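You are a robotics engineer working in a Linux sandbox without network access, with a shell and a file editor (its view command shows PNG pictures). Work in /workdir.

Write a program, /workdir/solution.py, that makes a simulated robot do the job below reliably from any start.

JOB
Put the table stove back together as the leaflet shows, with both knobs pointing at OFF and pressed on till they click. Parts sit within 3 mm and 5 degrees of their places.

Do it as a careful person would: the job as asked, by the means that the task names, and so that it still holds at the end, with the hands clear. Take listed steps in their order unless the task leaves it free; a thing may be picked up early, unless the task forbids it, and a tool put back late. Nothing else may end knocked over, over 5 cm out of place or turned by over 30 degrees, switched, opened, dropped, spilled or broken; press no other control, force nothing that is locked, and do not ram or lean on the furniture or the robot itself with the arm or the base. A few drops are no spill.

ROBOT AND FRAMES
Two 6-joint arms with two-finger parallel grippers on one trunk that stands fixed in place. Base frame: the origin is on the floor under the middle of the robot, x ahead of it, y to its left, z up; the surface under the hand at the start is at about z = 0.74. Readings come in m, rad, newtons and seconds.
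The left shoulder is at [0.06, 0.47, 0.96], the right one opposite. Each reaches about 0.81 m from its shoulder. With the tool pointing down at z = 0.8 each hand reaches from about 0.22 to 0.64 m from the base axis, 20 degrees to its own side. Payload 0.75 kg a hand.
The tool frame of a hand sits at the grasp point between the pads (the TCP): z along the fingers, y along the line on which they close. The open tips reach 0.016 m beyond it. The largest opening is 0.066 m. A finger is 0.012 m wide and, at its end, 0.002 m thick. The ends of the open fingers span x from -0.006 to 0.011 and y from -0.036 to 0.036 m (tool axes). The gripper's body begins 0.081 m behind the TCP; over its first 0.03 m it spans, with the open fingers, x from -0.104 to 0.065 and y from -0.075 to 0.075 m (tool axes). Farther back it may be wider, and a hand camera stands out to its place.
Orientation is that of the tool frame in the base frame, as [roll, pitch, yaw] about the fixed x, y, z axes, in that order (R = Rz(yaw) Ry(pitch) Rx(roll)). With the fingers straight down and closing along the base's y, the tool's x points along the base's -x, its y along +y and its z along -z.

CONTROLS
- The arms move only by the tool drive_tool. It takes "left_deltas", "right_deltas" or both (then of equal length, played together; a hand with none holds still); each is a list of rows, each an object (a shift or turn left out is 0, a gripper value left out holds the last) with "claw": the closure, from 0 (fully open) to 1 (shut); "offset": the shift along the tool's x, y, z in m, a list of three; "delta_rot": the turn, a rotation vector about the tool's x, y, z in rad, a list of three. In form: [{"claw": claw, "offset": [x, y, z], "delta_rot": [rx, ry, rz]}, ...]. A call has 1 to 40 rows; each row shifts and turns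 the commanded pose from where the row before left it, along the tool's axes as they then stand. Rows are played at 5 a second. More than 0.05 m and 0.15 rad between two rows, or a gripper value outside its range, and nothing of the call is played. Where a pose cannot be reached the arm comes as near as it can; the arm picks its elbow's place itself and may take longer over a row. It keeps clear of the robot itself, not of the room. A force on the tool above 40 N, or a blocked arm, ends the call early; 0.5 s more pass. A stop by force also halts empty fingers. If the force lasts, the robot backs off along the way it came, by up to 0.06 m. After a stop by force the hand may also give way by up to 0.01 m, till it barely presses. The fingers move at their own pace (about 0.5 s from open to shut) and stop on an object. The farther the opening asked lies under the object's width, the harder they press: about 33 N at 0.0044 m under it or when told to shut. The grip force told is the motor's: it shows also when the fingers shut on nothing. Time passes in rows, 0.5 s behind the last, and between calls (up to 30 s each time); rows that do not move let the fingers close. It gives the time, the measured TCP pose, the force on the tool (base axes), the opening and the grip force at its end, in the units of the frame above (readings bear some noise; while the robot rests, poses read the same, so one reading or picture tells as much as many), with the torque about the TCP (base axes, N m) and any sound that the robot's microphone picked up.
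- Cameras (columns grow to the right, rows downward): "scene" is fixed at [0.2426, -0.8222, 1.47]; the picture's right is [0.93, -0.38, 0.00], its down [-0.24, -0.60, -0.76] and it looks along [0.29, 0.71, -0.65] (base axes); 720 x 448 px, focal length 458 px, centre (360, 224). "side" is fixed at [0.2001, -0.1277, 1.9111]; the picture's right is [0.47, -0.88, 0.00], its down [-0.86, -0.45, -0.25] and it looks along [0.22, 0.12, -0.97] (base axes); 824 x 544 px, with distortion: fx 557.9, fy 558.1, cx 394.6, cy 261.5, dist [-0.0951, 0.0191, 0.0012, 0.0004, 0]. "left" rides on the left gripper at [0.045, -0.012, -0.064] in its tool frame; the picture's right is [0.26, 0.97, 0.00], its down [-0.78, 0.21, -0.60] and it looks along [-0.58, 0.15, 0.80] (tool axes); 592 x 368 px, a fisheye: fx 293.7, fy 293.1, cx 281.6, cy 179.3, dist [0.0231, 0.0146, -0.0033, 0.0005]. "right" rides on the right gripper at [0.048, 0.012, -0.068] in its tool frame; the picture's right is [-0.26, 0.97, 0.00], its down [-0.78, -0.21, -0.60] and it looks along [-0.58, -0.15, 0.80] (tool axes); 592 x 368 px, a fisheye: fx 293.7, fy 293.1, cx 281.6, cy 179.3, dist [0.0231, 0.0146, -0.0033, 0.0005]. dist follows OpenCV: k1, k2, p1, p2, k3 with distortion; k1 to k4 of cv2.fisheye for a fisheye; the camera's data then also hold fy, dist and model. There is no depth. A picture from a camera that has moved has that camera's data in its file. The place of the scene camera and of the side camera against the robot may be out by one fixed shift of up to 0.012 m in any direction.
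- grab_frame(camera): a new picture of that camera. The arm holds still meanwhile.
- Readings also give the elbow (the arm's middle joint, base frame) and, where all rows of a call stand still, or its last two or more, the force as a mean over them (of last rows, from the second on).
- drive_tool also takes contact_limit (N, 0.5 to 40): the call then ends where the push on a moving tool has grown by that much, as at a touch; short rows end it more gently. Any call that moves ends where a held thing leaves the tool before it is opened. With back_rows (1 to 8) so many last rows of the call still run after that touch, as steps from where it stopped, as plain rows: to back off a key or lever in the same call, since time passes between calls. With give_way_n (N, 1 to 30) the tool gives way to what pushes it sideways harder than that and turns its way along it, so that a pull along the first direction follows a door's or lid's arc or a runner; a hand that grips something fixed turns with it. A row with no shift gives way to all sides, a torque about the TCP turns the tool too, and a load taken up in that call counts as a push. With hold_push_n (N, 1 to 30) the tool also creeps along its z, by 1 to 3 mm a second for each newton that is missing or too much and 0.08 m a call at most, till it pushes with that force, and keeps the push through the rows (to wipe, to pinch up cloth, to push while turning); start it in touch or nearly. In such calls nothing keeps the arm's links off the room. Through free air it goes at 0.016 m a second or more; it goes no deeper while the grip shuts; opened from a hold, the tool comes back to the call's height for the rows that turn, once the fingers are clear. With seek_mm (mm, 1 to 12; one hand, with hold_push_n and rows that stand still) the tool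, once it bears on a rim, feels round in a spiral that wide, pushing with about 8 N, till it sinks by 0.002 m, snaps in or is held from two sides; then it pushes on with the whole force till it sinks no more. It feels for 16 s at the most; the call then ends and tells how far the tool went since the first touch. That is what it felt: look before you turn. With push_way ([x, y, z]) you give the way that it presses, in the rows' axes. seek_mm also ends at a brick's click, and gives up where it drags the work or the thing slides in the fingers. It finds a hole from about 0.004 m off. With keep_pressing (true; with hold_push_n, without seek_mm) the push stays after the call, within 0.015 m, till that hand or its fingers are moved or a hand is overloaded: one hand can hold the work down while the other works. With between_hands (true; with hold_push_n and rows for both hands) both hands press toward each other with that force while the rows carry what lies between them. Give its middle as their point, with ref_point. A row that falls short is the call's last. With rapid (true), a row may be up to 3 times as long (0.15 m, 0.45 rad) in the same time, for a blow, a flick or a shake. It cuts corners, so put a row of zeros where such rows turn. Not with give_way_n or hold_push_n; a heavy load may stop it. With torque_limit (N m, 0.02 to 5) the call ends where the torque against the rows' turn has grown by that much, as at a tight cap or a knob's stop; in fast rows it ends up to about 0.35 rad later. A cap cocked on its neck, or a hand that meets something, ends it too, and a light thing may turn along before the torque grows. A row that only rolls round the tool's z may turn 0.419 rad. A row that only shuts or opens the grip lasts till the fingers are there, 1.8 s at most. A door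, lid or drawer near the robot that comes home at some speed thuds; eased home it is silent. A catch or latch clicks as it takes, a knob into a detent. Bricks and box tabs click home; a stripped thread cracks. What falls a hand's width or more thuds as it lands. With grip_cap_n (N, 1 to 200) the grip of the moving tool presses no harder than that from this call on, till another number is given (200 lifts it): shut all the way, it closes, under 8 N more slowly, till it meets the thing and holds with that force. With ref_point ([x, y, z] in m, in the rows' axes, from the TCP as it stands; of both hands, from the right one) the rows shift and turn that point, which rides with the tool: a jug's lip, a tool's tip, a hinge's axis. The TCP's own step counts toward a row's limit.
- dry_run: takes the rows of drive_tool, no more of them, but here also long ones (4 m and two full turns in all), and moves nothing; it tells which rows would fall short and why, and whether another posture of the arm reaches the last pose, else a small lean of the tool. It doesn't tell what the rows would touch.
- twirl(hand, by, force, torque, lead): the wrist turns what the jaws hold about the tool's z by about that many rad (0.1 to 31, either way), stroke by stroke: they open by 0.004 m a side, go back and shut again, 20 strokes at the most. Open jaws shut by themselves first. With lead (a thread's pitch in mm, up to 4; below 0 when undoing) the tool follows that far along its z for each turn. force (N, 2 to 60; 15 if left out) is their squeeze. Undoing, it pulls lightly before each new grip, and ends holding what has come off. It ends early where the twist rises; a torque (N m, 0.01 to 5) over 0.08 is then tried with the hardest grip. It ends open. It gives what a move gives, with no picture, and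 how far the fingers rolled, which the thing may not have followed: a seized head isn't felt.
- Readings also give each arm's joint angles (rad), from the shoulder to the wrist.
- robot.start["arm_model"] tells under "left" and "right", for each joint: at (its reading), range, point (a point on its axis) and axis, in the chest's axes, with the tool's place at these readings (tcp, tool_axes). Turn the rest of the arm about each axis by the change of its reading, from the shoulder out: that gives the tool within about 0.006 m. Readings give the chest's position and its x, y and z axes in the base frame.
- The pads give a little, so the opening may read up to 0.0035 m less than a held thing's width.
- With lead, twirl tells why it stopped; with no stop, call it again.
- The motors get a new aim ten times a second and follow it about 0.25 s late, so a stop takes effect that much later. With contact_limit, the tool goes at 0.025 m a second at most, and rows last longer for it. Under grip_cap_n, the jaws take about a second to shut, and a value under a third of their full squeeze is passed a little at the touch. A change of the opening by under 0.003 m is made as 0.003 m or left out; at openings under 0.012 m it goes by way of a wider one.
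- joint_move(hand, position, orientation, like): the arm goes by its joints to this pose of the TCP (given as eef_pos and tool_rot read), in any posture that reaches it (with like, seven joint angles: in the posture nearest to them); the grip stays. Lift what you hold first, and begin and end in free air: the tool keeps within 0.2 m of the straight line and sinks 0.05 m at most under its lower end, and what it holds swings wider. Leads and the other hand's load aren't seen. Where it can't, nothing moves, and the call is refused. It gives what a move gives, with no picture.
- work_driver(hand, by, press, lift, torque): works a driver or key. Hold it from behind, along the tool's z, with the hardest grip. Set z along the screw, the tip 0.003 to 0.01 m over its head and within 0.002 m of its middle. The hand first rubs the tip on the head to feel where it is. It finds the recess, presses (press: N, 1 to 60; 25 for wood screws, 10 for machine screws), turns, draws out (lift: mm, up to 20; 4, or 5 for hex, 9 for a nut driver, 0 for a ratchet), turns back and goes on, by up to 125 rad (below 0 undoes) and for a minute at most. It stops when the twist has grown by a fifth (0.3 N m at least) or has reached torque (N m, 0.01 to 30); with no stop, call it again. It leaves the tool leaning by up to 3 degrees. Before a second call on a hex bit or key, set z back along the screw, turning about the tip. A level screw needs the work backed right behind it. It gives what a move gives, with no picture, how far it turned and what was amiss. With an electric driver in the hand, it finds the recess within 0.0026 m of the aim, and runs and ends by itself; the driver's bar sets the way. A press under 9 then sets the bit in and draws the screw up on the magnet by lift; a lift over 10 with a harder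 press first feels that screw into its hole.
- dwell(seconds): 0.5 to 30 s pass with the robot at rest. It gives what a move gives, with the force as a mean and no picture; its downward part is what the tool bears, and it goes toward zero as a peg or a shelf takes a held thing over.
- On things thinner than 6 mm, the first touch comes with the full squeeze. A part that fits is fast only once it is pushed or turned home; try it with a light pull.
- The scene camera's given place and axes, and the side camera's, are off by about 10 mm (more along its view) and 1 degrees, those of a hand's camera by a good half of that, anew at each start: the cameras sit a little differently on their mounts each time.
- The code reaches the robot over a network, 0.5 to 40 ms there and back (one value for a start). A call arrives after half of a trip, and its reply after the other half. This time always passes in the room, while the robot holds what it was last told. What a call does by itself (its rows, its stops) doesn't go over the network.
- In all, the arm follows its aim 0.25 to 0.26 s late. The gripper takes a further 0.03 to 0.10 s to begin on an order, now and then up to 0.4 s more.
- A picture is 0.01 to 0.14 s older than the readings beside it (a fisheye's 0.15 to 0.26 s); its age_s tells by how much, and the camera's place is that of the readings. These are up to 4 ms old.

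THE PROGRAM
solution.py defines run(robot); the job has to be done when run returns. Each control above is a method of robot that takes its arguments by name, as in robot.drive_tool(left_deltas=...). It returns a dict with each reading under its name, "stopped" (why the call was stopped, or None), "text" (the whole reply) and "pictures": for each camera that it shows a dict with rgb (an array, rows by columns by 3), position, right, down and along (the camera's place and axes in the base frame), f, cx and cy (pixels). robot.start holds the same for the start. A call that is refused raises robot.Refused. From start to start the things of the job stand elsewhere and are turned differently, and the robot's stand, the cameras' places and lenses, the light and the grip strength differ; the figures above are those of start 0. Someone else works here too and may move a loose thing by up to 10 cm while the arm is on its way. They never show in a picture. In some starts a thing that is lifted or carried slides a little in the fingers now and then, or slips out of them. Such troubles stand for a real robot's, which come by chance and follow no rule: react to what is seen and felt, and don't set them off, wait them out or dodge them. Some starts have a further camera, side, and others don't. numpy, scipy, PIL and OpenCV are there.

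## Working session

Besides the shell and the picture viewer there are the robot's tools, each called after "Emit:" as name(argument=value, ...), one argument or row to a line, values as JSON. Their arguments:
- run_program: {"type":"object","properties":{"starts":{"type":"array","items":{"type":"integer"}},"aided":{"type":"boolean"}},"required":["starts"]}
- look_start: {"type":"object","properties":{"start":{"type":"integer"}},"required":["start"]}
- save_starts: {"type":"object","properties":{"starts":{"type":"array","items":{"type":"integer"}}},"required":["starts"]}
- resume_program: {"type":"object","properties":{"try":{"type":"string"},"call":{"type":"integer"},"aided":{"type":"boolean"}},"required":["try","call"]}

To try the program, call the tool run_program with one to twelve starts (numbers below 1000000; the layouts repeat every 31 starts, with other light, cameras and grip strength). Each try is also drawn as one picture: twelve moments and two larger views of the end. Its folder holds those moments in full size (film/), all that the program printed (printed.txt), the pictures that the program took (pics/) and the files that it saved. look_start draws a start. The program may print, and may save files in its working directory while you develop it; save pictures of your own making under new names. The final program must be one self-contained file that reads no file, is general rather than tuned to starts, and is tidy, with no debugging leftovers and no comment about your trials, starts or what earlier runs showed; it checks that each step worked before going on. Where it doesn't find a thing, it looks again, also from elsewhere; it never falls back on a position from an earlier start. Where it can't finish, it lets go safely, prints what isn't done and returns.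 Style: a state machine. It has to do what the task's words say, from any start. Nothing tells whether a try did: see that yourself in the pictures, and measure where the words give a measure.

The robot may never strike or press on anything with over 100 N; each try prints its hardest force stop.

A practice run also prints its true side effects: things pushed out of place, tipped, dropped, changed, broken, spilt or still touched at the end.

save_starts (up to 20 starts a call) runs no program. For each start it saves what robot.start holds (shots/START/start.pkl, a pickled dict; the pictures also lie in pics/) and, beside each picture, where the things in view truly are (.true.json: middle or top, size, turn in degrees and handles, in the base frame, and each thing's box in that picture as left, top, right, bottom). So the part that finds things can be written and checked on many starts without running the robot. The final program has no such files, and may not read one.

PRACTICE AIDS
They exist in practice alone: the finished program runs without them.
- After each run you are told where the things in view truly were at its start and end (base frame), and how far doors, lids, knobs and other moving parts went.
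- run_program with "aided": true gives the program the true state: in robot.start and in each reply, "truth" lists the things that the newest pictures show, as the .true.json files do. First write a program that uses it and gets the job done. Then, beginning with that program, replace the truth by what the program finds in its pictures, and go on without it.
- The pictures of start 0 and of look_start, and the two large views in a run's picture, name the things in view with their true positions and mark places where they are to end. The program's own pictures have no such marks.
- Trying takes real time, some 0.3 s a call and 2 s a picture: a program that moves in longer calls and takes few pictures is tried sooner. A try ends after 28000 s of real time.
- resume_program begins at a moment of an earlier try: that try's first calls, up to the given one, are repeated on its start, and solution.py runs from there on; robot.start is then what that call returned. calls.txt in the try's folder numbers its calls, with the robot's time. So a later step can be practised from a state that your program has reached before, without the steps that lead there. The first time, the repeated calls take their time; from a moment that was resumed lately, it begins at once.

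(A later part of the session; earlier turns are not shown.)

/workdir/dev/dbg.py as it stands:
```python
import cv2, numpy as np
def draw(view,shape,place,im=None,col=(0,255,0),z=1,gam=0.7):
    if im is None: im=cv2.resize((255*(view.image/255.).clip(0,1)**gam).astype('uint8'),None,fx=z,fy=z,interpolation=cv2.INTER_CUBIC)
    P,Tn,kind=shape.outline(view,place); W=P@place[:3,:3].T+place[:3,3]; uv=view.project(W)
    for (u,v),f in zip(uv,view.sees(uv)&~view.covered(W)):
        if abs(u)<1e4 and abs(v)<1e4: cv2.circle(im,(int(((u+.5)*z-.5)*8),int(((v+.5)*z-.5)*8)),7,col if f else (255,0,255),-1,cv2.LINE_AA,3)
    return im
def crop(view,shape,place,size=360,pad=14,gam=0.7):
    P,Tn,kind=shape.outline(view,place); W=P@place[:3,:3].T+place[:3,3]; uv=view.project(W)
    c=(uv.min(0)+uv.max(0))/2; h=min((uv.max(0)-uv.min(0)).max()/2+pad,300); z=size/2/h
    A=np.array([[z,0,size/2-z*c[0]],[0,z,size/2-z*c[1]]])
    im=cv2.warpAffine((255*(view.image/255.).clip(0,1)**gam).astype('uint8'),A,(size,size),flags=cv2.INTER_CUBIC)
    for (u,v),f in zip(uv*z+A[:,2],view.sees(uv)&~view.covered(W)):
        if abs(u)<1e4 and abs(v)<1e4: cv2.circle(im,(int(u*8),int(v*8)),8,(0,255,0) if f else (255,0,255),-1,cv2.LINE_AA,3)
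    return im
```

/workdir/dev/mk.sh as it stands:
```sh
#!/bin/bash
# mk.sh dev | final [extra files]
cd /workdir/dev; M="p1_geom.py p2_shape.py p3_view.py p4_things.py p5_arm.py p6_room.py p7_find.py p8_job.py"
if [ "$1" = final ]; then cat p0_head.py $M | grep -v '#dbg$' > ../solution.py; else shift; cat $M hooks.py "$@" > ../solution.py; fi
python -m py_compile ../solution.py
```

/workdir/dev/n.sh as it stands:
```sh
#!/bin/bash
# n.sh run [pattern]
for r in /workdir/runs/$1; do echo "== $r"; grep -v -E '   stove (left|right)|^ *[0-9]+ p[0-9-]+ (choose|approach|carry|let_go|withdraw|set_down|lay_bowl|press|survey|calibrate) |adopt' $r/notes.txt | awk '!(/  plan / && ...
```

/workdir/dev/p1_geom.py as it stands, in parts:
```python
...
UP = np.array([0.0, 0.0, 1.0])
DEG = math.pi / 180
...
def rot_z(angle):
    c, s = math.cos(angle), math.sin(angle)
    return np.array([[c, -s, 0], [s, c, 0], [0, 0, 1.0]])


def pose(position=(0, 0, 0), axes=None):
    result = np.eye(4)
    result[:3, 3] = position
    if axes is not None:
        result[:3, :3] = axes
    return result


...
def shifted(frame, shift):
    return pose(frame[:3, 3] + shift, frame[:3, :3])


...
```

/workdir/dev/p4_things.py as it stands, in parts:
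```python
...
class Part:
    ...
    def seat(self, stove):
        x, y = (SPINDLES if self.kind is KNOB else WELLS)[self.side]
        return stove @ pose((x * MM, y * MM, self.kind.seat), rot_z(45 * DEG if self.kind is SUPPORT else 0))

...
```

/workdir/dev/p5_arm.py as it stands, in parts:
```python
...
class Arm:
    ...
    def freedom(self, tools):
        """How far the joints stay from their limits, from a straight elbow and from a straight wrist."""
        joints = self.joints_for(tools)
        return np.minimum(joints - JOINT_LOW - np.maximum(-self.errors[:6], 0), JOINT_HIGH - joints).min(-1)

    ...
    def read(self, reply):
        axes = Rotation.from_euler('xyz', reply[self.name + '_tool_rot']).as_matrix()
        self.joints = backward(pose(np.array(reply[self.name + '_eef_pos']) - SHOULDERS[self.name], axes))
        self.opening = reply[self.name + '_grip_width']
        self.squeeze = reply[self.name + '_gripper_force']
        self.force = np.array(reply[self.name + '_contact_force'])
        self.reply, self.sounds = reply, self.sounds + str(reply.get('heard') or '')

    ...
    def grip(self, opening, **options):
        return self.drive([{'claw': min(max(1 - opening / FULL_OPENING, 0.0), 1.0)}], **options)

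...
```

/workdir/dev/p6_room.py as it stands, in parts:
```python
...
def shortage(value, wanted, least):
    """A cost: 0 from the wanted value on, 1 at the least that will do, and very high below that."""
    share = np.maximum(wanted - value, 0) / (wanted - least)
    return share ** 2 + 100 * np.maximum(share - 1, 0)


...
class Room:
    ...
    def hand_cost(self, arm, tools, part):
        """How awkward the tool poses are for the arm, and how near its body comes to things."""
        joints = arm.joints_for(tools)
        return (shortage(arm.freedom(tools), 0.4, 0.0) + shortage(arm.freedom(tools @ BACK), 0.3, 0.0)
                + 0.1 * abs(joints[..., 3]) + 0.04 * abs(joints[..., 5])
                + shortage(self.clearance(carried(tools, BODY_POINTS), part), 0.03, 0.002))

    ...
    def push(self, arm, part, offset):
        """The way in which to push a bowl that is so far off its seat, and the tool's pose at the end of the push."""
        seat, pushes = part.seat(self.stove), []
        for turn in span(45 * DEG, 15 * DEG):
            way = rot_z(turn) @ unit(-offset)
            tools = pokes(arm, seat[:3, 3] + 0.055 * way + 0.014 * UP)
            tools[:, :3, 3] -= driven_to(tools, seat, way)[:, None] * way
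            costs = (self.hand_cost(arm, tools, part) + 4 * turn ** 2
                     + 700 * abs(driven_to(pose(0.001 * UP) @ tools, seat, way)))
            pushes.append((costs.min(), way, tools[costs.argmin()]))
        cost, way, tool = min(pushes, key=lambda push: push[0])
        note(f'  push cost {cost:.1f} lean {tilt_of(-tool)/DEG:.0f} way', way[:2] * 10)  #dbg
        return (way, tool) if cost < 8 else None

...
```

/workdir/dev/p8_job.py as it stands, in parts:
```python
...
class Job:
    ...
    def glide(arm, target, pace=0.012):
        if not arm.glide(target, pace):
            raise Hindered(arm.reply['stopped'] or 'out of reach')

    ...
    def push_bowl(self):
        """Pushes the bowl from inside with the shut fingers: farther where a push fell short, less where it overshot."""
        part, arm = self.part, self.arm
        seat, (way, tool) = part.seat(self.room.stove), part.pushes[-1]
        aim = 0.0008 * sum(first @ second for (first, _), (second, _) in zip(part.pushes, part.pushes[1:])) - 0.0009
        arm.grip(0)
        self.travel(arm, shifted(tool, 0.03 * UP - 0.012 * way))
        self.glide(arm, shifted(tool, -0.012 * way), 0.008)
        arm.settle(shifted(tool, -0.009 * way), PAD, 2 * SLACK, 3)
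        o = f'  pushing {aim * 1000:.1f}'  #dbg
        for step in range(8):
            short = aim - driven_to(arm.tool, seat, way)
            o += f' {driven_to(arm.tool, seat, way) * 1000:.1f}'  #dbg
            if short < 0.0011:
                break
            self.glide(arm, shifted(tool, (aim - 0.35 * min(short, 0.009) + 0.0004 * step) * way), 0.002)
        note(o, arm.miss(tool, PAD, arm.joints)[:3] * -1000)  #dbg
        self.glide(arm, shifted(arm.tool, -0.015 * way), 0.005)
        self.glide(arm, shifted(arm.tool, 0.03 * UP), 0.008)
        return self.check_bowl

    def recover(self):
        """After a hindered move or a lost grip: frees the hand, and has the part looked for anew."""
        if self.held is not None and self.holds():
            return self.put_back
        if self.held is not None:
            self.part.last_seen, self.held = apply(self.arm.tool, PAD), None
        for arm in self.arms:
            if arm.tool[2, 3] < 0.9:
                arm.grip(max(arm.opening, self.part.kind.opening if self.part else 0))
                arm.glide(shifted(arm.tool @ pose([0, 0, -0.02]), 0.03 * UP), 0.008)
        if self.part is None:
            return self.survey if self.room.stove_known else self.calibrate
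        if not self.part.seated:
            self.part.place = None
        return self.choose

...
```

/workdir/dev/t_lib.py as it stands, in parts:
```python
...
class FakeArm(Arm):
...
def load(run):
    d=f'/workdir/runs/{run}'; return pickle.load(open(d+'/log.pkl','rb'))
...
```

Emit:
run_program(
  starts=[10,18,20,23,25,26,28,2,15],
  aided=true,
)

```text
start 10: the program ran to its end; ended at 858 s after 580 calls; force stops 0; side effects: none; picture: runs/031_start10/film.png
truly, at the start (base frame, m): table stove middle [0.66, -0.1, 0.782], turned -90.0 degrees; drip bowl middle [0.528, 0.289, 0.757], turned -88.0 degrees; pan support middle [0.742, 0.374, 0.766], turned 74.0 degrees; small burner middle [0.43, 0.135, 0.76], turned 89.0 degrees; small burner cap middle [0.431, 0.02, 0.755], turned 116.0 degrees; drip bowl middle [0.478, -0.535, 0.757], turned -6.0 degrees; pan support middle [0.698, -0.465, 0.767], turned -45.0 degrees; large burner middle [0.453, -0.301, 0.768], turned -45.0 degrees; large burner cap middle [0.519, -0.402, 0.755], turned -9.0 degrees; stove knob middle [0.465, -0.069, 0.762], turned -125.0 degrees; stove knob middle [0.465, -0.131, 0.762], turned -55.0 degrees; narrow white board middle [0.465, -0.1, 0.744], turned -90.0 degrees
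truly, at the end (base frame, m): table stove middle [0.66, -0.1, 0.782], turned -90.0 degrees; drip bowl middle [0.683, 0.022, 0.8], turned -25.0 degrees; pan support middle [0.686, 0.022, 0.827], turned 45.0 degrees; small burner middle [0.686, 0.022, 0.805], turned 157.0 degrees; small burner cap middle [0.687, 0.022, 0.826], turned 176.0 degrees; drip bowl middle [0.687, -0.222, 0.8], turned 100.0 degrees; pan support middle [0.686, -0.222, 0.827], turned -45.0 degrees; large burner middle [0.686, -0.222, 0.805], turned 54.0 degrees; large burner cap middle [0.686, -0.222, 0.826], turned -80.0 degrees; stove knob middle [0.564, -0.067, 0.824], turned -89.0 degrees; stove knob middle [0.564, -0.133, 0.824], turned -89.0 degrees; white cake box right front ear middle [0.511, 0.549, 0.741], turned to -0.0 degrees (shut 90.0, open 0.0); white cake box inner wall middle [0.458, 0.66, 0.741], turned to -0.0 degrees (shut 90.0, open 0.0); white cake box wall top middle [0.485, 0.66, 0.741], turned to -0.0 degrees (shut 90.0, open 0.0); white cake box front wall middle [0.513, 0.66, 0.741], turned to -0.0 degrees (shut 90.0, open 0.0); long grey board middle [0.61, -0.465, 0.744], turned -90.0 degrees
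truly, parts that move: white cake box right side turns from 90 (shut) to 0 (open) degrees: -0 at the start, -0 to -0 on the way, -0 at the end; white cake box right front ear turns from 90 (shut) to 0 (open) degrees: -0 at the start, -0 to -0 on the way, -0 at the end; white cake box right back ear turns from 90 (shut) to 0 (open) degrees: 0 at the start, 0 to 0 on the way, 0 at the end; white cake box inner wall turns from 90 (shut) to 0 (open) degrees: -0 at the start, -0 to -0 on the way, -0 at the end; white cake box wall top turns from 90 (shut) to 0 (open) degrees: -0 at the start, -0 to -0 on the way, -0 at the end; white cake box front wall turns from 90 (shut) to 0 (open) degrees: -0 at the start, -0 to -0 on the way, -0 at the end; white cake box right lid wing turns from 90 (shut) to 0 (open) degrees: 0 at the start, 0 to 0 on the way, 0 at the end
left drip bowl: out of reach
tries [3, 2, 1, 1, 2, 1, 2, 1, 1, 1] cpu 71

start 18: the program ran to its end; ended at 826 s after 557 calls; force stops 0; side effects: none; picture: runs/031_start18/film.png
truly, at the start (base frame, m): table stove middle [0.61, -0.05, 0.782], turned -90.0 degrees; drip bowl middle [0.442, 0.383, 0.757], turned 134.0 degrees; pan support middle [0.72, 0.423, 0.765], turned -84.0 degrees; small burner middle [0.378, 0.155, 0.768], turned 159.0 degrees; small burner cap middle [0.394, 0.046, 0.755], turned -91.0 degrees; drip bowl middle [0.416, -0.503, 0.757], turned -94.0 degrees; pan support middle [0.648, -0.415, 0.767], turned -45.0 degrees; large burner middle [0.39, -0.28, 0.76], turned 64.0 degrees; large burner cap middle [0.392, -0.134, 0.755], turned -91.0 degrees; stove knob middle [0.393, -0.013, 0.762], turned -126.0 degrees; stove knob middle [0.393, -0.075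, 0.762], turned -56.0 degrees; narrow white board middle [0.393, -0.044, 0.744], turned -91.0 degrees; long white board middle [0.575, 0.353, 0.744], turned -91.0 degrees
truly, at the end (base frame, m): table stove middle [0.61, -0.05, 0.782], turned -90.0 degrees; drip bowl middle [0.635, 0.072, 0.8], turned -5.0 degrees; pan support middle [0.636, 0.072, 0.827], turned -135.0 degrees; small burner middle [0.637, 0.072, 0.805], turned 73.0 degrees; small burner cap middle [0.637, 0.072, 0.826], turned -39.0 degrees; drip bowl middle [0.637, -0.171, 0.8], turned 164.0 degrees; pan support middle [0.635, -0.172, 0.827], turned -45.0 degrees; large burner middle [0.637, -0.172, 0.805], turned -174.0 degrees; large burner cap middle [0.637, -0.172, 0.826], turned -141.0 degrees; stove knob middle [0.514, -0.017, 0.824], turned -89.0 degrees; stove knob middle [0.514, -0.083, 0.824], turned -90.0 degrees; white cake box right front ear middle [0.461, 0.599, 0.741], turned to -0.0 degrees (shut 90.0, open 0.0); long grey board middle [0.56, -0.415, 0.744], turned -90.0 degrees; white cake box inner wall middle [0.408, 0.71, 0.741], turned to -0.0 degrees (shut 90.0, open 0.0); white cake box wall top middle [0.435, 0.71, 0.741], turned to -0.0 degrees (shut 90.0, open 0.0); white cake box front wall middle [0.463, 0.71, 0.741], turned to -0.0 degrees (shut 90.0, open 0.0)
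truly, parts that move: white cake box right side turns from 90 (shut) to 0 (open) degrees: -0 at the start, -0 to -0 on the way, -0 at the end; white cake box right back ear turns from 90 (shut) to 0 (open) degrees: 0 at the start, 0 to 0 on the way, 0 at the end; white cake box right front ear turns from 90 (shut) to 0 (open) degrees: -0 at the start, -0 to -0 on the way, -0 at the end; white cake box inner wall turns from 90 (shut) to 0 (open) degrees: -0 at the start, -0 to -0 on the way, -0 at the end; white cake box wall top turns from 90 (shut) to 0 (open) degrees: -0 at the start, -0 to -0 on the way, -0 at the end; white cake box right lid wing turns from 90 (shut) to 0 (open) degrees: 0 at the start, 0 to 0 on the way, 0 at the end; white cake box front wall turns from 90 (shut) to 0 (open) degrees: -0 at the start, -0 to -0 on the way, -0 at the end
tries [2, 2, 1, 1, 1, 1, 1, 1, 1, 1] cpu 71

start 20: the program ran to its end; ended at 742 s after 507 calls; force stops 0; side effects: none; picture: runs/031_start20/film.png
truly, at the start (base frame, m): table stove middle [0.56, -0.1, 0.782], turned -90.0 degrees; drip bowl middle [0.418, 0.277, 0.757], turned -76.0 degrees; pan support middle [0.666, 0.384, 0.765], turned -152.0 degrees; small burner middle [0.385, 0.149, 0.764], turned 4.0 degrees; small burner cap middle [0.358, -0.009, 0.755], turned -91.0 degrees; drip bowl middle [0.359, -0.53, 0.757], turned -77.0 degrees; pan support middle [0.561, -0.442, 0.767], turned 92.0 degrees; large burner middle [0.364, -0.327, 0.76], turned 79.0 degrees; large burner cap middle [0.354, -0.189, 0.755], turned -91.0 degrees; stove knob middle [0.357, -0.068, 0.762], turned -126.0 degrees; stove knob middle [0.355, -0.13, 0.762], turned -56.0 degrees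; narrow white board middle [0.356, -0.099, 0.744], turned -91.0 degrees; long white board middle [0.515, 0.301, 0.744], turned -76.0 degrees
truly, at the end (base frame, m): table stove middle [0.56, -0.1, 0.782], turned -90.0 degrees; drip bowl middle [0.587, 0.021, 0.8], turned 15.0 degrees; pan support middle [0.586, 0.022, 0.827], turned 135.0 degrees; small burner middle [0.586, 0.022, 0.805], turned 39.0 degrees; small burner cap middle [0.586, 0.022, 0.826], turned -100.0 degrees; drip bowl middle [0.585, -0.221, 0.8], turned -156.0 degrees; pan support middle [0.586, -0.222, 0.827], turned 135.0 degrees; large burner middle [0.586, -0.222, 0.805], turned 28.0 degrees; large burner cap middle [0.586, -0.222, 0.826], turned -131.0 degrees; stove knob middle [0.464, -0.067, 0.824], turned -90.0 degrees; stove knob middle [0.464, -0.133, 0.824], turned -90.0 degrees; white cake box right front ear middle [0.411, 0.549, 0.741], turned to -0.0 degrees (shut 90.0, open 0.0); white cake box inner wall middle [0.358, 0.66, 0.741], turned to -0.0 degrees (shut 90.0, open 0.0); long grey board middle [0.51, -0.465, 0.744], turned -90.0 degrees; white cake box wall top middle [0.385, 0.66, 0.741], turned to -0.0 degrees (shut 90.0, open 0.0); white cake box front wall middle [0.413, 0.66, 0.741], turned to -0.0 degrees (shut 90.0, open 0.0)
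truly, parts that move: white cake box right side turns from 90 (shut) to 0 (open) degrees: -0 at the start, -0 to -0 on the way, -0 at the end; white cake box right back ear turns from 90 (shut) to 0 (open) degrees: 0 at the start, 0 to 0 on the way, 0 at the end; white cake box right front ear turns from 90 (shut) to 0 (open) degrees: -0 at the start, -0 to -0 on the way, -0 at the end; white cake box inner wall turns from 90 (shut) to 0 (open) degrees: -0 at the start, -0 to -0 on the way, -0 at the end; white cake box wall top turns from 90 (shut) to 0 (open) degrees: -0 at the start, -0 to -0 on the way, -0 at the end; white cake box front wall turns from 90 (shut) to 0 (open) degrees: -0 at the start, -0 to -0 on the way, -0 at the end; white cake box right lid wing turns from 90 (shut) to 0 (open) degrees: 0 at the start, 0 to 0 on the way, 0 at the end
tries [2, 2, 1, 1, 1, 1, 1, 1, 1, 1] cpu 73

start 23: the program ran to its end; ended at 898 s after 589 calls; force stops 0; side effects: none; picture: runs/031_start23/film.png
truly, at the start (base frame, m): table stove middle [0.56, 0.05, 0.782], turned -90.0 degrees; drip bowl middle [0.38, 0.441, 0.757], turned -179.0 degrees; pan support middle [0.681, 0.473, 0.766], turned 156.0 degrees; small burner middle [0.307, 0.238, 0.764], turned 87.0 degrees; small burner cap middle [0.342, 0.154, 0.755], turned -13.0 degrees; drip bowl middle [0.41, -0.315, 0.757], turned -90.0 degrees; pan support middle [0.598, -0.315, 0.767], turned -45.0 degrees; large burner middle [0.363, -0.192, 0.765], turned -116.0 degrees; large burner cap middle [0.365, -0.04, 0.755], turned -90.0 degrees; stove knob middle [0.365, 0.081, 0.762], turned -125.0 degrees; stove knob middle [0.365, 0.019, 0.762], turned -55.0 degrees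; narrow white board middle [0.365, 0.05, 0.744], turned -90.0 degrees; long white board middle [0.52, 0.453, 0.744], turned -94.0 degrees; long grey board middle [0.51, -0.315, 0.744], turned -90.0 degrees
truly, at the end (base frame, m): table stove middle [0.56, 0.05, 0.782], turned -90.0 degrees; drip bowl middle [0.585, 0.173, 0.8], turned -75.0 degrees; pan support middle [0.585, 0.173, 0.827], turned 135.0 degrees; small burner middle [0.585, 0.172, 0.805], turned -121.0 degrees; small burner cap middle [0.585, 0.172, 0.826], turned 37.0 degrees; drip bowl middle [0.585, -0.072, 0.8], turned -36.0 degrees; pan support middle [0.585, -0.071, 0.827], turned -45.0 degrees; large burner middle [0.586, -0.072, 0.805], turned 23.0 degrees; large burner cap middle [0.586, -0.071, 0.826], turned -90.0 degrees; stove knob middle [0.464, 0.083, 0.824], turned -90.0 degrees; stove knob middle [0.464, 0.017, 0.824], turned -90.0 degrees; long white board middle [0.52, 0.453, 0.744], turned -94.0 degrees; long grey board middle [0.51, -0.315, 0.744], turned -90.0 degrees; white cake box right front ear middle [0.411, 0.7, 0.741], turned to -0.0 degrees (shut 90.0, open 0.0); white cake box right side middle [0.518, 0.7, 0.741], turned to -0.0 degrees (shut 90.0, open 0.0); folded orange t-shirt middle [0.655, -0.524, 0.771], turned -89.0 degrees
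truly, parts that move: white cake box right side turns from 90 (shut) to 0 (open) degrees: -0 at the start, -0 to -0 on the way, -0 at the end; white cake box right back ear turns from 90 (shut) to 0 (open) degrees: 0 at the start, 0 to 0 on the way, 0 at the end; white cake box right front ear turns from 90 (shut) to 0 (open) degrees: -0 at the start, -0 to -0 on the way, -0 at the end; white cake box inner wall turns from 90 (shut) to 0 (open) degrees: -0 at the start, -0 to -0 on the way, -0 at the end; white cake box right lid wing turns from 90 (shut) to 0 (open) degrees: 0 at the start, 0 to 0 on the way, 0 at the end; white cake box front wall turns from 90 (shut) to 0 (open) degrees: -0 at the start, -0 to -0 on the way, -0 at the end
tries [2, 2, 1, 1, 1, 1, 1, 1, 1, 1] cpu 78

start 25: the program ran to its end; ended at 784 s after 540 calls; force stops 0; side effects: none; picture: runs/031_start25/film.png
truly, at the start (base frame, m): table stove middle [0.56, 0.0, 0.782], turned -90.0 degrees; drip bowl middle [0.416, 0.39, 0.757], turned -93.0 degrees; pan support middle [0.668, 0.444, 0.765], turned 17.0 degrees; small burner middle [0.346, 0.153, 0.768], turned 5.0 degrees; small burner cap middle [0.365, 0.09, 0.755], turned -90.0 degrees; drip bowl middle [0.359, -0.434, 0.757], turned 168.0 degrees; pan support middle [0.598, -0.365, 0.767], turned -45.0 degrees; large burner middle [0.338, -0.238, 0.764], turned -180.0 degrees; large burner cap middle [0.356, -0.11, 0.755], turned 1.0 degrees; stove knob middle [0.365, 0.031, 0.762], turned -125.0 degrees; stove knob middle [0.365, -0.031, 0.762], turned -55.0 degrees; narrow white board middle [0.365, 0.0, 0.744], turned -90.0 degrees; long grey board middle [0.51, -0.365, 0.744], turned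 -90.0 degrees; long white board middle [0.516, 0.384, 0.744], turned -93.0 degrees
truly, at the end (base frame, m): table stove middle [0.56, 0.0, 0.782], turned -90.0 degrees; drip bowl middle [0.586, 0.122, 0.8], turned -34.0 degrees; pan support middle [0.586, 0.122, 0.827], turned -45.0 degrees; small burner middle [0.586, 0.122, 0.805], turned -23.0 degrees; small burner cap middle [0.586, 0.122, 0.826], turned -79.0 degrees; drip bowl middle [0.587, -0.123, 0.8], turned -25.0 degrees; pan support middle [0.585, -0.122, 0.827], turned -46.0 degrees; large burner middle [0.586, -0.121, 0.805], turned -60.0 degrees; large burner cap middle [0.586, -0.122, 0.826], turned 11.0 degrees; stove knob middle [0.464, 0.033, 0.824], turned -91.0 degrees; stove knob middle [0.464, -0.033, 0.824], turned -89.0 degrees; white cake box right front ear middle [0.411, 0.649, 0.741], turned to -0.0 degrees (shut 90.0, open 0.0); long white board middle [0.516, 0.384, 0.744], turned -93.0 degrees; long grey board middle [0.51, -0.365, 0.744], turned -90.0 degrees; white cake box right side middle [0.518, 0.649, 0.741], turned to -0.0 degrees (shut 90.0, open 0.0); white cake box inner wall middle [0.358, 0.76, 0.741], turned to -0.0 degrees (shut 90.0, open 0.0)
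truly, parts that move: white cake box right side turns from 90 (shut) to 0 (open) degrees: -0 at the start, -0 to -0 on the way, -0 at the end; white cake box right front ear turns from 90 (shut) to 0 (open) degrees: -0 at the start, -0 to -0 on the way, -0 at the end; white cake box inner wall turns from 90 (shut) to 0 (open) degrees: -0 at the start, -0 to -0 on the way, -0 at the end; white cake box right back ear turns from 90 (shut) to 0 (open) degrees: 0 at the start, 0 to 0 on the way, 0 at the end; white cake box front wall turns from 90 (shut) to 0 (open) degrees: -0 at the start, -0 to -0 on the way, -0 at the end; white cake box right lid wing turns from 90 (shut) to 0 (open) degrees: 0 at the start, 0 to 0 on the way, 0 at the end
tries [2, 2, 1, 1, 1, 1, 1, 1, 1, 1] cpu 73

start 26: the program ran to its end; ended at 791 s after 534 calls; force stops 0; side effects: none; picture: runs/031_start26/film.png
truly, at the start (base frame, m): table stove middle [0.51, 0.0, 0.782], turned -90.0 degrees; drip bowl middle [0.347, 0.43, 0.757], turned -171.0 degrees; pan support middle [0.64, 0.411, 0.767], turned 50.0 degrees; small burner middle [0.308, 0.247, 0.762], turned -168.0 degrees; small burner cap middle [0.316, 0.093, 0.755], turned -93.0 degrees; drip bowl middle [0.36, -0.365, 0.757], turned -90.0 degrees; pan support middle [0.548, -0.365, 0.767], turned -45.0 degrees; large burner middle [0.323, -0.24, 0.76], turned -161.0 degrees; large burner cap middle [0.295, -0.138, 0.755], turned -172.0 degrees; stove knob middle [0.313, 0.034, 0.762], turned -128.0 degrees; stove knob middle [0.31, -0.028, 0.762], turned -58.0 degrees; narrow white board middle [0.311, 0.003, 0.744], turned -93.0 degrees; long grey board middle [0.46, -0.365, 0.744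], turned -90.0 degrees; long white board middle [0.481, 0.388, 0.744], turned -84.0 degrees
truly, at the end (base frame, m): table stove middle [0.51, 0.0, 0.782], turned -90.0 degrees; drip bowl middle [0.536, 0.121, 0.8], turned -65.0 degrees; pan support middle [0.536, 0.122, 0.827], turned 45.0 degrees; small burner middle [0.537, 0.122, 0.805], turned 86.0 degrees; small burner cap middle [0.536, 0.123, 0.826], turned -144.0 degrees; drip bowl middle [0.535, -0.122, 0.8], turned -116.0 degrees; pan support middle [0.536, -0.122, 0.827], turned -44.0 degrees; large burner middle [0.535, -0.122, 0.805], turned 170.0 degrees; large burner cap middle [0.535, -0.122, 0.826], turned 118.0 degrees; stove knob middle [0.414, 0.033, 0.824], turned -90.0 degrees; stove knob middle [0.414, -0.033, 0.824], turned -90.0 degrees; long grey board middle [0.46, -0.365, 0.744], turned -90.0 degrees; white cake box right front ear middle [0.361, 0.649, 0.741], turned to -0.0 degrees (shut 90.0, open 0.0); long white board middle [0.481, 0.388, 0.744], turned -84.0 degrees; white cake box right side middle [0.468, 0.649, 0.741], turned to -0.0 degrees (shut 90.0, open 0.0); folded orange t-shirt middle [0.605, -0.575, 0.771], turned -89.0 degrees
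truly, parts that move: white cake box right side turns from 90 (shut) to 0 (open) degrees: -0 at the start, -0 to -0 on the way, -0 at the end; white cake box right front ear turns from 90 (shut) to 0 (open) degrees: -0 at the start, -0 to -0 on the way, -0 at the end; white cake box inner wall turns from 90 (shut) to 0 (open) degrees: -0 at the start, -0 to -0 on the way, -0 at the end; white cake box right back ear turns from 90 (shut) to 0 (open) degrees: 0 at the start, 0 to 0 on the way, 0 at the end; white cake box front wall turns from 90 (shut) to 0 (open) degrees: -0 at the start, -0 to -0 on the way, -0 at the end; white cake box right lid wing turns from 90 (shut) to 0 (open) degrees: 0 at the start, 0 to 0 on the way, 0 at the end; white cake box back wall turns from 90 (shut) to 0 (open) degrees: 0 at the start, 0 to 0 on the way, 0 at the end
tries [2, 2, 1, 1, 1, 1, 1, 1, 1, 1] cpu 72

start 28: the program ran to its end; ended at 759 s after 518 calls; force stops 0; side effects: none; picture: runs/031_start28/film.png
truly, at the start (base frame, m): table stove middle [0.51, 0.05, 0.782], turned -90.0 degrees; drip bowl middle [0.35, 0.448, 0.757], turned 88.0 degrees; pan support middle [0.61, 0.497, 0.767], turned 97.0 degrees; small burner middle [0.296, 0.205, 0.768], turned -118.0 degrees; small burner cap middle [0.315, 0.134, 0.755], turned -88.0 degrees; drip bowl middle [0.36, -0.315, 0.757], turned -90.0 degrees; pan support middle [0.548, -0.315, 0.767], turned -45.0 degrees; large burner middle [0.298, -0.142, 0.768], turned 138.0 degrees; large burner cap middle [0.321, -0.046, 0.755], turned -88.0 degrees; stove knob middle [0.317, 0.075, 0.762], turned -123.0 degrees; stove knob middle [0.319, 0.013, 0.762], turned -53.0 degrees;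 narrow white board middle [0.318, 0.044, 0.744], turned -88.0 degrees; long grey board middle [0.46, -0.315, 0.744], turned -90.0 degrees
truly, at the end (base frame, m): table stove middle [0.51, 0.05, 0.782], turned -90.0 degrees; drip bowl middle [0.536, 0.172, 0.8], turned -64.0 degrees; pan support middle [0.535, 0.172, 0.827], turned 45.0 degrees; small burner middle [0.535, 0.172, 0.805], turned -68.0 degrees; small burner cap middle [0.535, 0.172, 0.826], turned -57.0 degrees; drip bowl middle [0.536, -0.071, 0.8], turned -115.0 degrees; pan support middle [0.535, -0.071, 0.827], turned -45.0 degrees; large burner middle [0.536, -0.072, 0.805], turned 87.0 degrees; large burner cap middle [0.536, -0.072, 0.826], turned -88.0 degrees; stove knob middle [0.414, 0.083, 0.824], turned -90.0 degrees; stove knob middle [0.414, 0.017, 0.824], turned -89.0 degrees; long white board middle [0.48, 0.448, 0.744], turned -77.0 degrees; long grey board middle [0.46, -0.315, 0.744], turned -90.0 degrees; white cake box right front ear middle [0.361, 0.7, 0.741], turned to -0.0 degrees (shut 90.0, open 0.0); folded orange t-shirt middle [0.605, -0.524, 0.771], turned -89.0 degrees; white cake box right side middle [0.468, 0.7, 0.741], turned to -0.0 degrees (shut 90.0, open 0.0)
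truly, parts that move: white cake box right side turns from 90 (shut) to 0 (open) degrees: -0 at the start, -0 to -0 on the way, -0 at the end; white cake box right front ear turns from 90 (shut) to 0 (open) degrees: -0 at the start, -0 to -0 on the way, -0 at the end; white cake box inner wall turns from 90 (shut) to 0 (open) degrees: -0 at the start, -0 to -0 on the way, -0 at the end; white cake box right back ear turns from 90 (shut) to 0 (open) degrees: 0 at the start, 0 to 0 on the way, 0 at the end; white cake box right lid wing turns from 90 (shut) to 0 (open) degrees: 0 at the start, 0 to 0 on the way, 0 at the end
tries [2, 2, 1, 1, 1, 1, 1, 1, 1, 1] cpu 70

start 2: the program ran to its end; ended at 920 s after 600 calls; force stops 0; side effects: none; picture: runs/031_start2/film.png
truly, at the start (base frame, m): table stove middle [0.61, -0.05, 0.782], turned -90.0 degrees; drip bowl middle [0.479, 0.446, 0.757], turned -162.0 degrees; pan support middle [0.753, 0.387, 0.765], turned 125.0 degrees; small burner middle [0.407, 0.186, 0.76], turned 140.0 degrees; small burner cap middle [0.366, 0.051, 0.751], turned -133.0 degrees; drip bowl middle [0.46, -0.415, 0.757], turned -90.0 degrees; pan support middle [0.648, -0.415, 0.767], turned -45.0 degrees; large burner middle [0.403, -0.298, 0.766], turned -151.0 degrees; large burner cap middle [0.415, -0.14, 0.755], turned -90.0 degrees; stove knob middle [0.415, -0.019, 0.762], turned -125.0 degrees; stove knob middle [0.415, -0.081, 0.762], turned -55.0 degrees; narrow white board middle [0.415, -0.05, 0.744], turned -90.0 degrees; long white board middle [0.599, 0.339, 0.744], turned -99.0 degrees
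truly, at the end (base frame, m): table stove middle [0.61, -0.05, 0.782], turned -90.0 degrees; drip bowl middle [0.637, 0.072, 0.8], turned 57.0 degrees; pan support middle [0.635, 0.072, 0.827], turned 45.0 degrees; small burner middle [0.636, 0.073, 0.805], turned -11.0 degrees; small burner cap middle [0.636, 0.073, 0.826], turned 4.0 degrees; drip bowl middle [0.637, -0.171, 0.8], turned -135.0 degrees; pan support middle [0.636, -0.172, 0.827], turned -45.0 degrees; large burner middle [0.636, -0.172, 0.805], turned -15.0 degrees; large burner cap middle [0.636, -0.173, 0.826], turned -111.0 degrees; stove knob middle [0.514, -0.017, 0.824], turned -90.0 degrees; stove knob middle [0.514, -0.083, 0.824], turned -90.0 degrees; white cake box right front ear middle [0.461, 0.6, 0.741], turned to -0.0 degrees (shut 90.0, open 0.0); long grey board middle [0.56, -0.415, 0.744], turned -90.0 degrees; white cake box inner wall middle [0.408, 0.71, 0.741], turned to -0.0 degrees (shut 90.0, open 0.0); white cake box wall top middle [0.435, 0.71, 0.741], turned to -0.0 degrees (shut 90.0, open 0.0); white cake box front wall middle [0.462, 0.71, 0.741], turned to -0.0 degrees (shut 90.0, open 0.0)
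truly, parts that move: white cake box right side turns from 90 (shut) to 0 (open) degrees: -0 at the start, -0 to -0 on the way, -0 at the end; white cake box right back ear turns from 90 (shut) to 0 (open) degrees: 0 at the start, 0 to 0 on the way, 0 at the end; white cake box right front ear turns from 90 (shut) to 0 (open) degrees: -0 at the start, -0 to -0 on the way, -0 at the end; white cake box inner wall turns from 90 (shut) to 0 (open) degrees: -0 at the start, -0 to -0 on the way, -0 at the end; white cake box wall top turns from 90 (shut) to 0 (open) degrees: -0 at the start, -0 to -0 on the way, -0 at the end; white cake box front wall turns from 90 (shut) to 0 (open) degrees: -0 at the start, -0 to -0 on the way, -0 at the end; white cake box right lid wing turns from 90 (shut) to 0 (open) degrees: 0 at the start, 0 to 0 on the way, 0 at the end
left small burner: stopped in row 5 (left hand): the held thing left the tool; the commanded pose is now the measured one
tries [2, 2, 2, 1, 1, 1, 1, 1, 1, 1] cpu 85

start 15: the program ran to its end; ended at 850 s after 585 calls; force stops 0; side effects: none; picture: runs/031_start15/film.png
truly, at the start (base frame, m): table stove middle [0.61, 0.05, 0.782], turned -90.0 degrees; drip bowl middle [0.463, 0.431, 0.757], turned -81.0 degrees; pan support middle [0.648, 0.462, 0.767], turned -36.0 degrees; small burner middle [0.355, 0.292, 0.76], turned -160.0 degrees; small burner cap middle [0.414, 0.135, 0.755], turned -89.0 degrees; drip bowl middle [0.46, -0.315, 0.757], turned -90.0 degrees; pan support middle [0.648, -0.315, 0.767], turned -45.0 degrees; large burner middle [0.406, -0.141, 0.768], turned 119.0 degrees; large burner cap middle [0.417, -0.045, 0.755], turned -89.0 degrees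; stove knob middle [0.415, 0.076, 0.762], turned -124.0 degrees; stove knob middle [0.416, 0.014, 0.762], turned -54.0 degrees; narrow white board middle [0.415, 0.045, 0.744], turned -89.0 degrees; long grey board middle [0.56, -0.315, 0.744], turned -90.0 degrees
truly, at the end (base frame, m): table stove middle [0.61, 0.05, 0.782], turned -90.0 degrees; drip bowl middle [0.635, 0.172, 0.8], turned -55.0 degrees; pan support middle [0.636, 0.172, 0.827], turned -45.0 degrees; small burner middle [0.636, 0.172, 0.805], turned 133.0 degrees; small burner cap middle [0.636, 0.172, 0.826], turned -172.0 degrees; drip bowl middle [0.637, -0.071, 0.8], turned -135.0 degrees; pan support middle [0.636, -0.072, 0.827], turned -45.0 degrees; large burner middle [0.636, -0.071, 0.805], turned -151.0 degrees; large burner cap middle [0.636, -0.071, 0.826], turned -79.0 degrees; stove knob middle [0.514, 0.083, 0.824], turned -90.0 degrees; stove knob middle [0.514, 0.017, 0.824], turned -91.0 degrees; long white board middle [0.561, 0.448, 0.744], turned -81.0 degrees; white cake box right front ear middle [0.461, 0.7, 0.741], turned to -0.0 degrees (shut 90.0, open 0.0); long grey board middle [0.56, -0.315, 0.744], turned -90.0 degrees
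truly, parts that move: white cake box right side turns from 90 (shut) to 0 (open) degrees: -0 at the start, -0 to -0 on the way, -0 at the end; white cake box right back ear turns from 90 (shut) to 0 (open) degrees: 0 at the start, 0 to 0 on the way, 0 at the end; white cake box right front ear turns from 90 (shut) to 0 (open) degrees: -0 at the start, -0 to -0 on the way, -0 at the end; white cake box inner wall turns from 90 (shut) to 0 (open) degrees: -0 at the start, -0 to -0 on the way, -0 at the end; white cake box wall top turns from 90 (shut) to 0 (open) degrees: -0 at the start, -0 to -0 on the way, -0 at the end; white cake box right lid wing turns from 90 (shut) to 0 (open) degrees: 0 at the start, 0 to 0 on the way, 0 at the end; white cake box front wall turns from 90 (shut) to 0 (open) degrees: -0 at the start, -0 to -0 on the way, -0 at the end
left small cap: the grip missed
tries [2, 2, 1, 1, 2, 1, 1, 1, 1, 1] cpu 76
```

```bash
cd /workdir/dev; grep -v '  stove [lr]' ../runs/031_start10/notes.txt | sed -n '/take left drip/,/take right drip/p' | cut -c1-190; echo; ./n.sh 031_start10 | sed -n '/pre left small cap/,/pre right pan/p' | cut -c1-190; echo;  ./n.sh 031_start15 | sed -n '/pre left small cap/,/pre right large cap/p' | cut -c1-190
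```

```text
  178 p22 take left drip bowl
  187 p22   closed 13.4 28 [ 0.6  0.5 -0.2]
  193 p23   load w 6.0 q0.79/41 [-0.7 -1.5  2.7 22.8 -6.8]  TRUE [2.7 0.6 0.4] tilt 27 yaw 2 z -20
  193 p23 carry left drip bowl
  203 p24   load w 6.0 q0.82/41 [ -0.5   1.5  -0.3 -28.6  -7.5]  TRUE [1.5 2.6 0.5] tilt 12 yaw 62 z 20
  203 p24   stove q1.00/10 [-0.1 -1.8 -0.1]
  203 p24 lay_bowl left drip bowl
  212 p24   end miss [ 0.5 -0.4  2.4] w 7.0 far [ 0.9 -0.5  0. ]
  214 p24   release F [ 6.2 -2.6  3.5] [ 6.9 -3.7  2.7] [ 15.  -10.6   0. ]
  214 p24 withdraw left drip bowl
  220 p25   stove q0.89/32 [-0.  -2.8  0.4]
  220 p25   after q0.87/83 [ 1.7 -1.2  0.5] tilt 0.5 yaw -120.0 TRUE [ 3.8 -1.4 -0.7] tilt 0 yaw 61 z -17
  220 p25 choose left drip bowl
  220 p25 check_bowl left drip bowl
  228 p26   bowl q0.82/118 jet q1.00/22 [ 2.8 -1.1] [-1.8  0.4  0.7]  TRUE [ 3.8 -1.4 -0.7] tilt 0 yaw 61 z -17
  228 p26   push cost 1.8 lean 40 way [-9.3  3.6]
  228 p26 push_bowl left drip bowl
  238 p26   pushing -0.9 -6.9 -0.7 [ 2.4 -1.1 -1.5]
  238 p26   TROUBLE out of reach
  238 p26 recover left drip bowl
  241 p26 choose left drip bowl
  241 p26 check_bowl left drip bowl
  246 p27   bowl q0.87/122 jet q1.00/22 [-2.5  0. ] [-2.1  0.5  0.8]  TRUE [-2.2 -0.4 -0.7] tilt 0 yaw 65 z -17
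  246 p27   push cost 68.0 lean 20 way [10.  -0.1]
  246 p27 choose left drip bowl
  246 p27 approach right drip bowl
  246 p27   plan right cost 0.13 lean 25>35 final True
  259 p28   pre right drip bowl s0.71 q0.81/91 at [-183.9 -434.2  -50.6] tilt 1 moved [ 0.7 -0.  -0.7]
  259 p28   plan right cost 0.14 lean 25>35 final True
  259 p28 take right drip bowl

p41 pre left small cap s0.68 q0.82/60 at [-229.7 119.6 -53.9] tilt 0 moved [1.3 -0.5 -1.1]
p41 plan left cost 5.12 lean 55>60 final True
p41 take left small cap
p41 closed 44.5 28 [0.7 -0.1 0.9]
p42 load w 44.5 q0.62/31 [-0.1 1. 0.3 -2.6 -14.7] TRUE [0.1 -0.1 1.] tilt 0 yaw -154 z -16
p43 load w 44.5 q0.47/23 [1.6 -0.4 0.5 8.3 8.2] TRUE [0.1 0.5 0.2] tilt 5 yaw -94 z 36
p43 stove q0.83/24 [0.1 -0.2 -0.]
p43 down [0.2 0.7 -0.1] (-1.0,-0.5,2.9)F3 (0.6,-0.7,3.9)F2 (-0.1,-0.1,0.9)F2
p43 rest [-0.1 -0.1 0.9]
p44 stove q0.73/22 [0. -0.1 -0.3]
p44 after q0.48/35 [-9.9 4.6 1.2] tilt 5.6 yaw -30.0 TRUE [1.8 -0.4 -0.] tilt 0 yaw -94 z 11
p44 find left small cap
p46 plan right cost 0.62 lean 30>30 final True
p47 pre right large cap s0.44 q0.68/49 at [-141.4 -301.8 -53.7] tilt 1 moved [1.8 -0.1 -0.6]
p47 take right large cap
p47 closed 56.6 28 [0. -0. -0.3]
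p48 load w 56.6 q0.48/28 [-0.7 -0.3 -0.4 -2.6 0.8] TRUE [0.6 0.1 1.2] tilt 1 yaw 81 z -17
p49 load w 56.6 q0.60/35 [-0.2 0. -0.3 -3.8 -4.4] TRUE [1.3 0.6 0.3] tilt 0 yaw 11 z 31
p49 stove q1.00/10 [-0.2 -0.2 0.]
p49 down [-0.3 0.7 0.6] (0.8,1.6,6.2)F1 (-0.7,1.2,1.4)F4
p49 rest [-0.3 0.7 1.6]
p50 stove q1.00/20 [-0.5 -0.3 -0.1]
p50 after q0.83/60 [0.2 0.4 -0.9] tilt 1.2 yaw 20.0 TRUE [0.8 0.4 -0.] tilt 0 yaw 10 z 11
p50 plan left cost 1.99 lean 40>40 final True
p51 pre left pan support s0.76 q0.85/109 at [80. 472.5 -42.8] tilt 5 moved [0.2 -0.6 -0.3]
p51 plan left cost 2.00 lean 40>40 final True
p51 take left pan support
p51 closed 4.6 28 [-0.7 -0.6 -0.5]
p52 load w 4.6 q0.98/48 [-0.1 0.6 0.6 -5.2 -7.9] TRUE [1.4 1.3 -0.3] tilt 5 yaw 164 z -35
p53 load w 4.6 q0.90/45 [-0.9 0.3 -0.8 4. 12.7] TRUE [0.9 1.2 -1.5] tilt 0 yaw 135 z 29
p53 stove q0.93/54 [-0.9 -1.7 0.5]
p53 down [-0.3 0.5 -1.8] (0.2,-1.3,12.2)F-2 (0.2,-1.7,13.8)F-2
p54 load w 4.6 q0.94/49 [0. 0.2 -1.3 7.4 24.3] TRUE [1.3 1.2 -0.8] tilt 3 yaw 136 z 7
p54 stove q0.97/38 [-0.7 -1.3 0.4]
p54 down [-0.8 -0.1 -1.2] (2.3,1.3,13.1)F1 (1.1,1.0,9.3)F1 (1.1,-0.0,7.6)F1 (-1.2,0.3,0.3)F0
p54 rest [-0.1 0.5 1.4]
p55 stove q0.87/69 [-1.2 -0.4 -0.2]
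p55 after q0.82/128 [0.1 -0.2 0.8] tilt 0.2 yaw -45.2 TRUE [0.8 -0.4 -0.] tilt 0 yaw 135 z 0
p55 plan right cost 0.49 lean 25>25 final True
p56 pre right pan support s0.72 q0.81/100 at [36.8 -365.7 -39.3] tilt 0 moved [0.3 -0.8 0.1]

p41 pre left small cap s0.77 q0.93/67 at [-196.7 83.8 -54.4] tilt 1 moved [0.5 -0.5 -0.6]
p41 take left small cap
p41 closed 0.0 23 [-0.4 0.3 0.2]
p41 TROUBLE the grip missed
p41 recover left small cap
p41 find left small cap
p43 plan left cost 0.42 lean 25>25 final True
p44 pre left small cap s0.54 q0.65/47 at [-204.1 138.7 -54.] tilt 1 moved [-2.3 -0.8 0.4]
p44 take left small cap
p44 closed 44.8 33 [0.3 0.2 0.8]
p45 load w 44.8 q0.52/28 [-0.7 1. 0.2 -5.4 -3.8] TRUE [2.7 1.5 0.6] tilt 0 yaw 8 z -15
p46 load w 44.8 q0.78/43 [0.6 -0.7 -0.1 -2.5 -8.1] TRUE [1.4 -0.8 0.] tilt 1 yaw -82 z 28
p46 stove q1.00/12 [-0.4 0.3 -0.2]
p46 down [-0.4 0.7 -0.9] (-0.5,1.1,6.0)F2 (1.1,0.2,2.1)F3
p46 rest [1.1 -0.2 4.5]
p47 stove q1.00/21 [-0.8 0.3 0.]
p47 after q0.96/69 [0.2 -0.2 -0.5] tilt 1.4 yaw -30.0 TRUE [0.8 -0.4 -0.] tilt 0 yaw -82 z 11
p47 plan right cost 1.12 lean 40>40 final True
p48 pre right large cap s0.59 q0.71/52 at [-193.2 -95.3 -54.5] tilt 1 moved [0.4 0.1 -0.2]
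```

```bash
cd /workdir/dev; python - <<'E'
s=open('p8_job.py').read()
s=s.replace('''        self.glide(arm, shifted(arm.tool, -0.015 * way), 0.005)
        self.glide(arm, shifted(arm.tool, 0.03 * UP), 0.008)
''','''        self.glide(arm, shifted(tool, -0.012 * way), 0.005)
        self.glide(arm, shifted(tool, 0.03 * UP - 0.012 * way), 0.008)
''')
s=s.replace('''                arm.grip(max(arm.opening, self.part.kind.opening if self.part else 0))
''','''                if self.part and arm.opening > 0.0005:
                    arm.grip(max(arm.opening, self.part.kind.opening))
''')
open('p8_job.py','w').write(s)
s=open('p6_room.py').read()
s=s.replace('''            costs = (self.hand_cost(arm, tools, part) + 4 * turn ** 2
''','''            costs = (self.hand_cost(arm, tools, part) + shortage(arm.freedom(pose(-0.012 * way) @ tools), 0.1, 0.0) + 4 * turn ** 2
''')
open('p6_room.py','w').write(s)
E
cat t_push.py; ./mk.sh dev; cd ..; OMP_NUM_THREADS=1 python - <<'E'
exec(open('/workdir/dev/t_lib.py').read())
for s in (10,18,2):
  L=load(f'031_start{s}'); r=Room(); r.stove=L['stove']; a=FakeArm('left',L['arms']['left'][0]); p=r.parts[0]; p.place=p.seat(r.stove); p.seated=True
  def note(*x): print(*x,end=' | ')
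  for d in range(0,360,45):
    print(d,end=':'); r.push(a,p,-rot_z(d*DEG)[:,0]*.003)
  print()
E
```

```text
exec(open('/workdir/dev/t_lib.py').read())
for run in sorted(glob.glob('runs/'+sys.argv[1]+'_start*')):
    L=load(run.split('/')[1]); print(run)
    for way,tool,seat,_,i in L.get('pushes',[]):
        a,b=L['offs'].get(i-1),L['offs'].get(i)
        if a is None or b is None: print('none'); continue
        hd=unit(tool[:3,2]*[1,1,0]-tool[:3,0]*[1,1,0]); low=(carried(tool,SHUT_TIPS)-seat[:3,3])[:,2].min(); side=np.cross(UP,way)
        print(f'{L["pics"][i]["arm"][0]} lean {lean_of(tool):2.0f} ang {math.atan2(np.cross(hd,way)[2],hd@way)/DEG:4.0f} low {low*1000:.1f} pred {driven_to(tool,seat,way)*1000:4.1f} | {a@way*1000:4.1f} -> {b@way*1000:4.1f} side {(b-a)@side*1000:4.1f}')
0:  push cost 180.6 lean 20 way [10.  0.] | 45:  push cost 5.8 lean 50 way [ 0. 10.] | 90:  push cost 3.0 lean 50 way [-2.6  9.7] | 135:  push cost 1.9 lean 45 way [-7.1  7.1] | 180:  push cost 2.4 lean 45 way [-9.7  2.6] | 225:  push cost 4.2 lean 50 way [-9.7 -2.6] | 270:  push cost 78.2 lean 55 way [-7.1 -7.1] | 315:  push cost 180.0 lean 20 way [ 7.1 -7.1] | 
0:  push cost 2.0 lean 45 way [9.7 2.6] | 45:  push cost 1.1 lean 40 way [7.1 7.1] | 90:  push cost 0.8 lean 30 way [ 0. 10.] | 135:  push cost 0.7 lean 25 way [-7.1  7.1] | 180:  push cost 0.8 lean 25 way [-10.   0.] | 225:  push cost 0.8 lean 35 way [-7.1 -7.1] | 270:  push cost 1.4 lean 45 way [-2.6 -9.7] | 315:  push cost 2.5 lean 50 way [ 5.  -8.7] | 
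0:  push cost 2.2 lean 50 way [9.7 2.6] | 45:  push cost 1.3 lean 45 way [7.1 7.1] | 90:  push cost 0.9 lean 35 way [ 0. 10.] | 135:  push cost 0.7 lean 25 way [-7.1  7.1] | 180:  push cost 0.8 lean 30 way [-10.   0.] | 225:  push cost 0.9 lean 40 way [-7.1 -7.1] | 270:  push cost 1.6 lean 45 way [-2.6 -9.7] | 315:  push cost 3.3 lean 50 way [ 2.6 -9.7] | 
```

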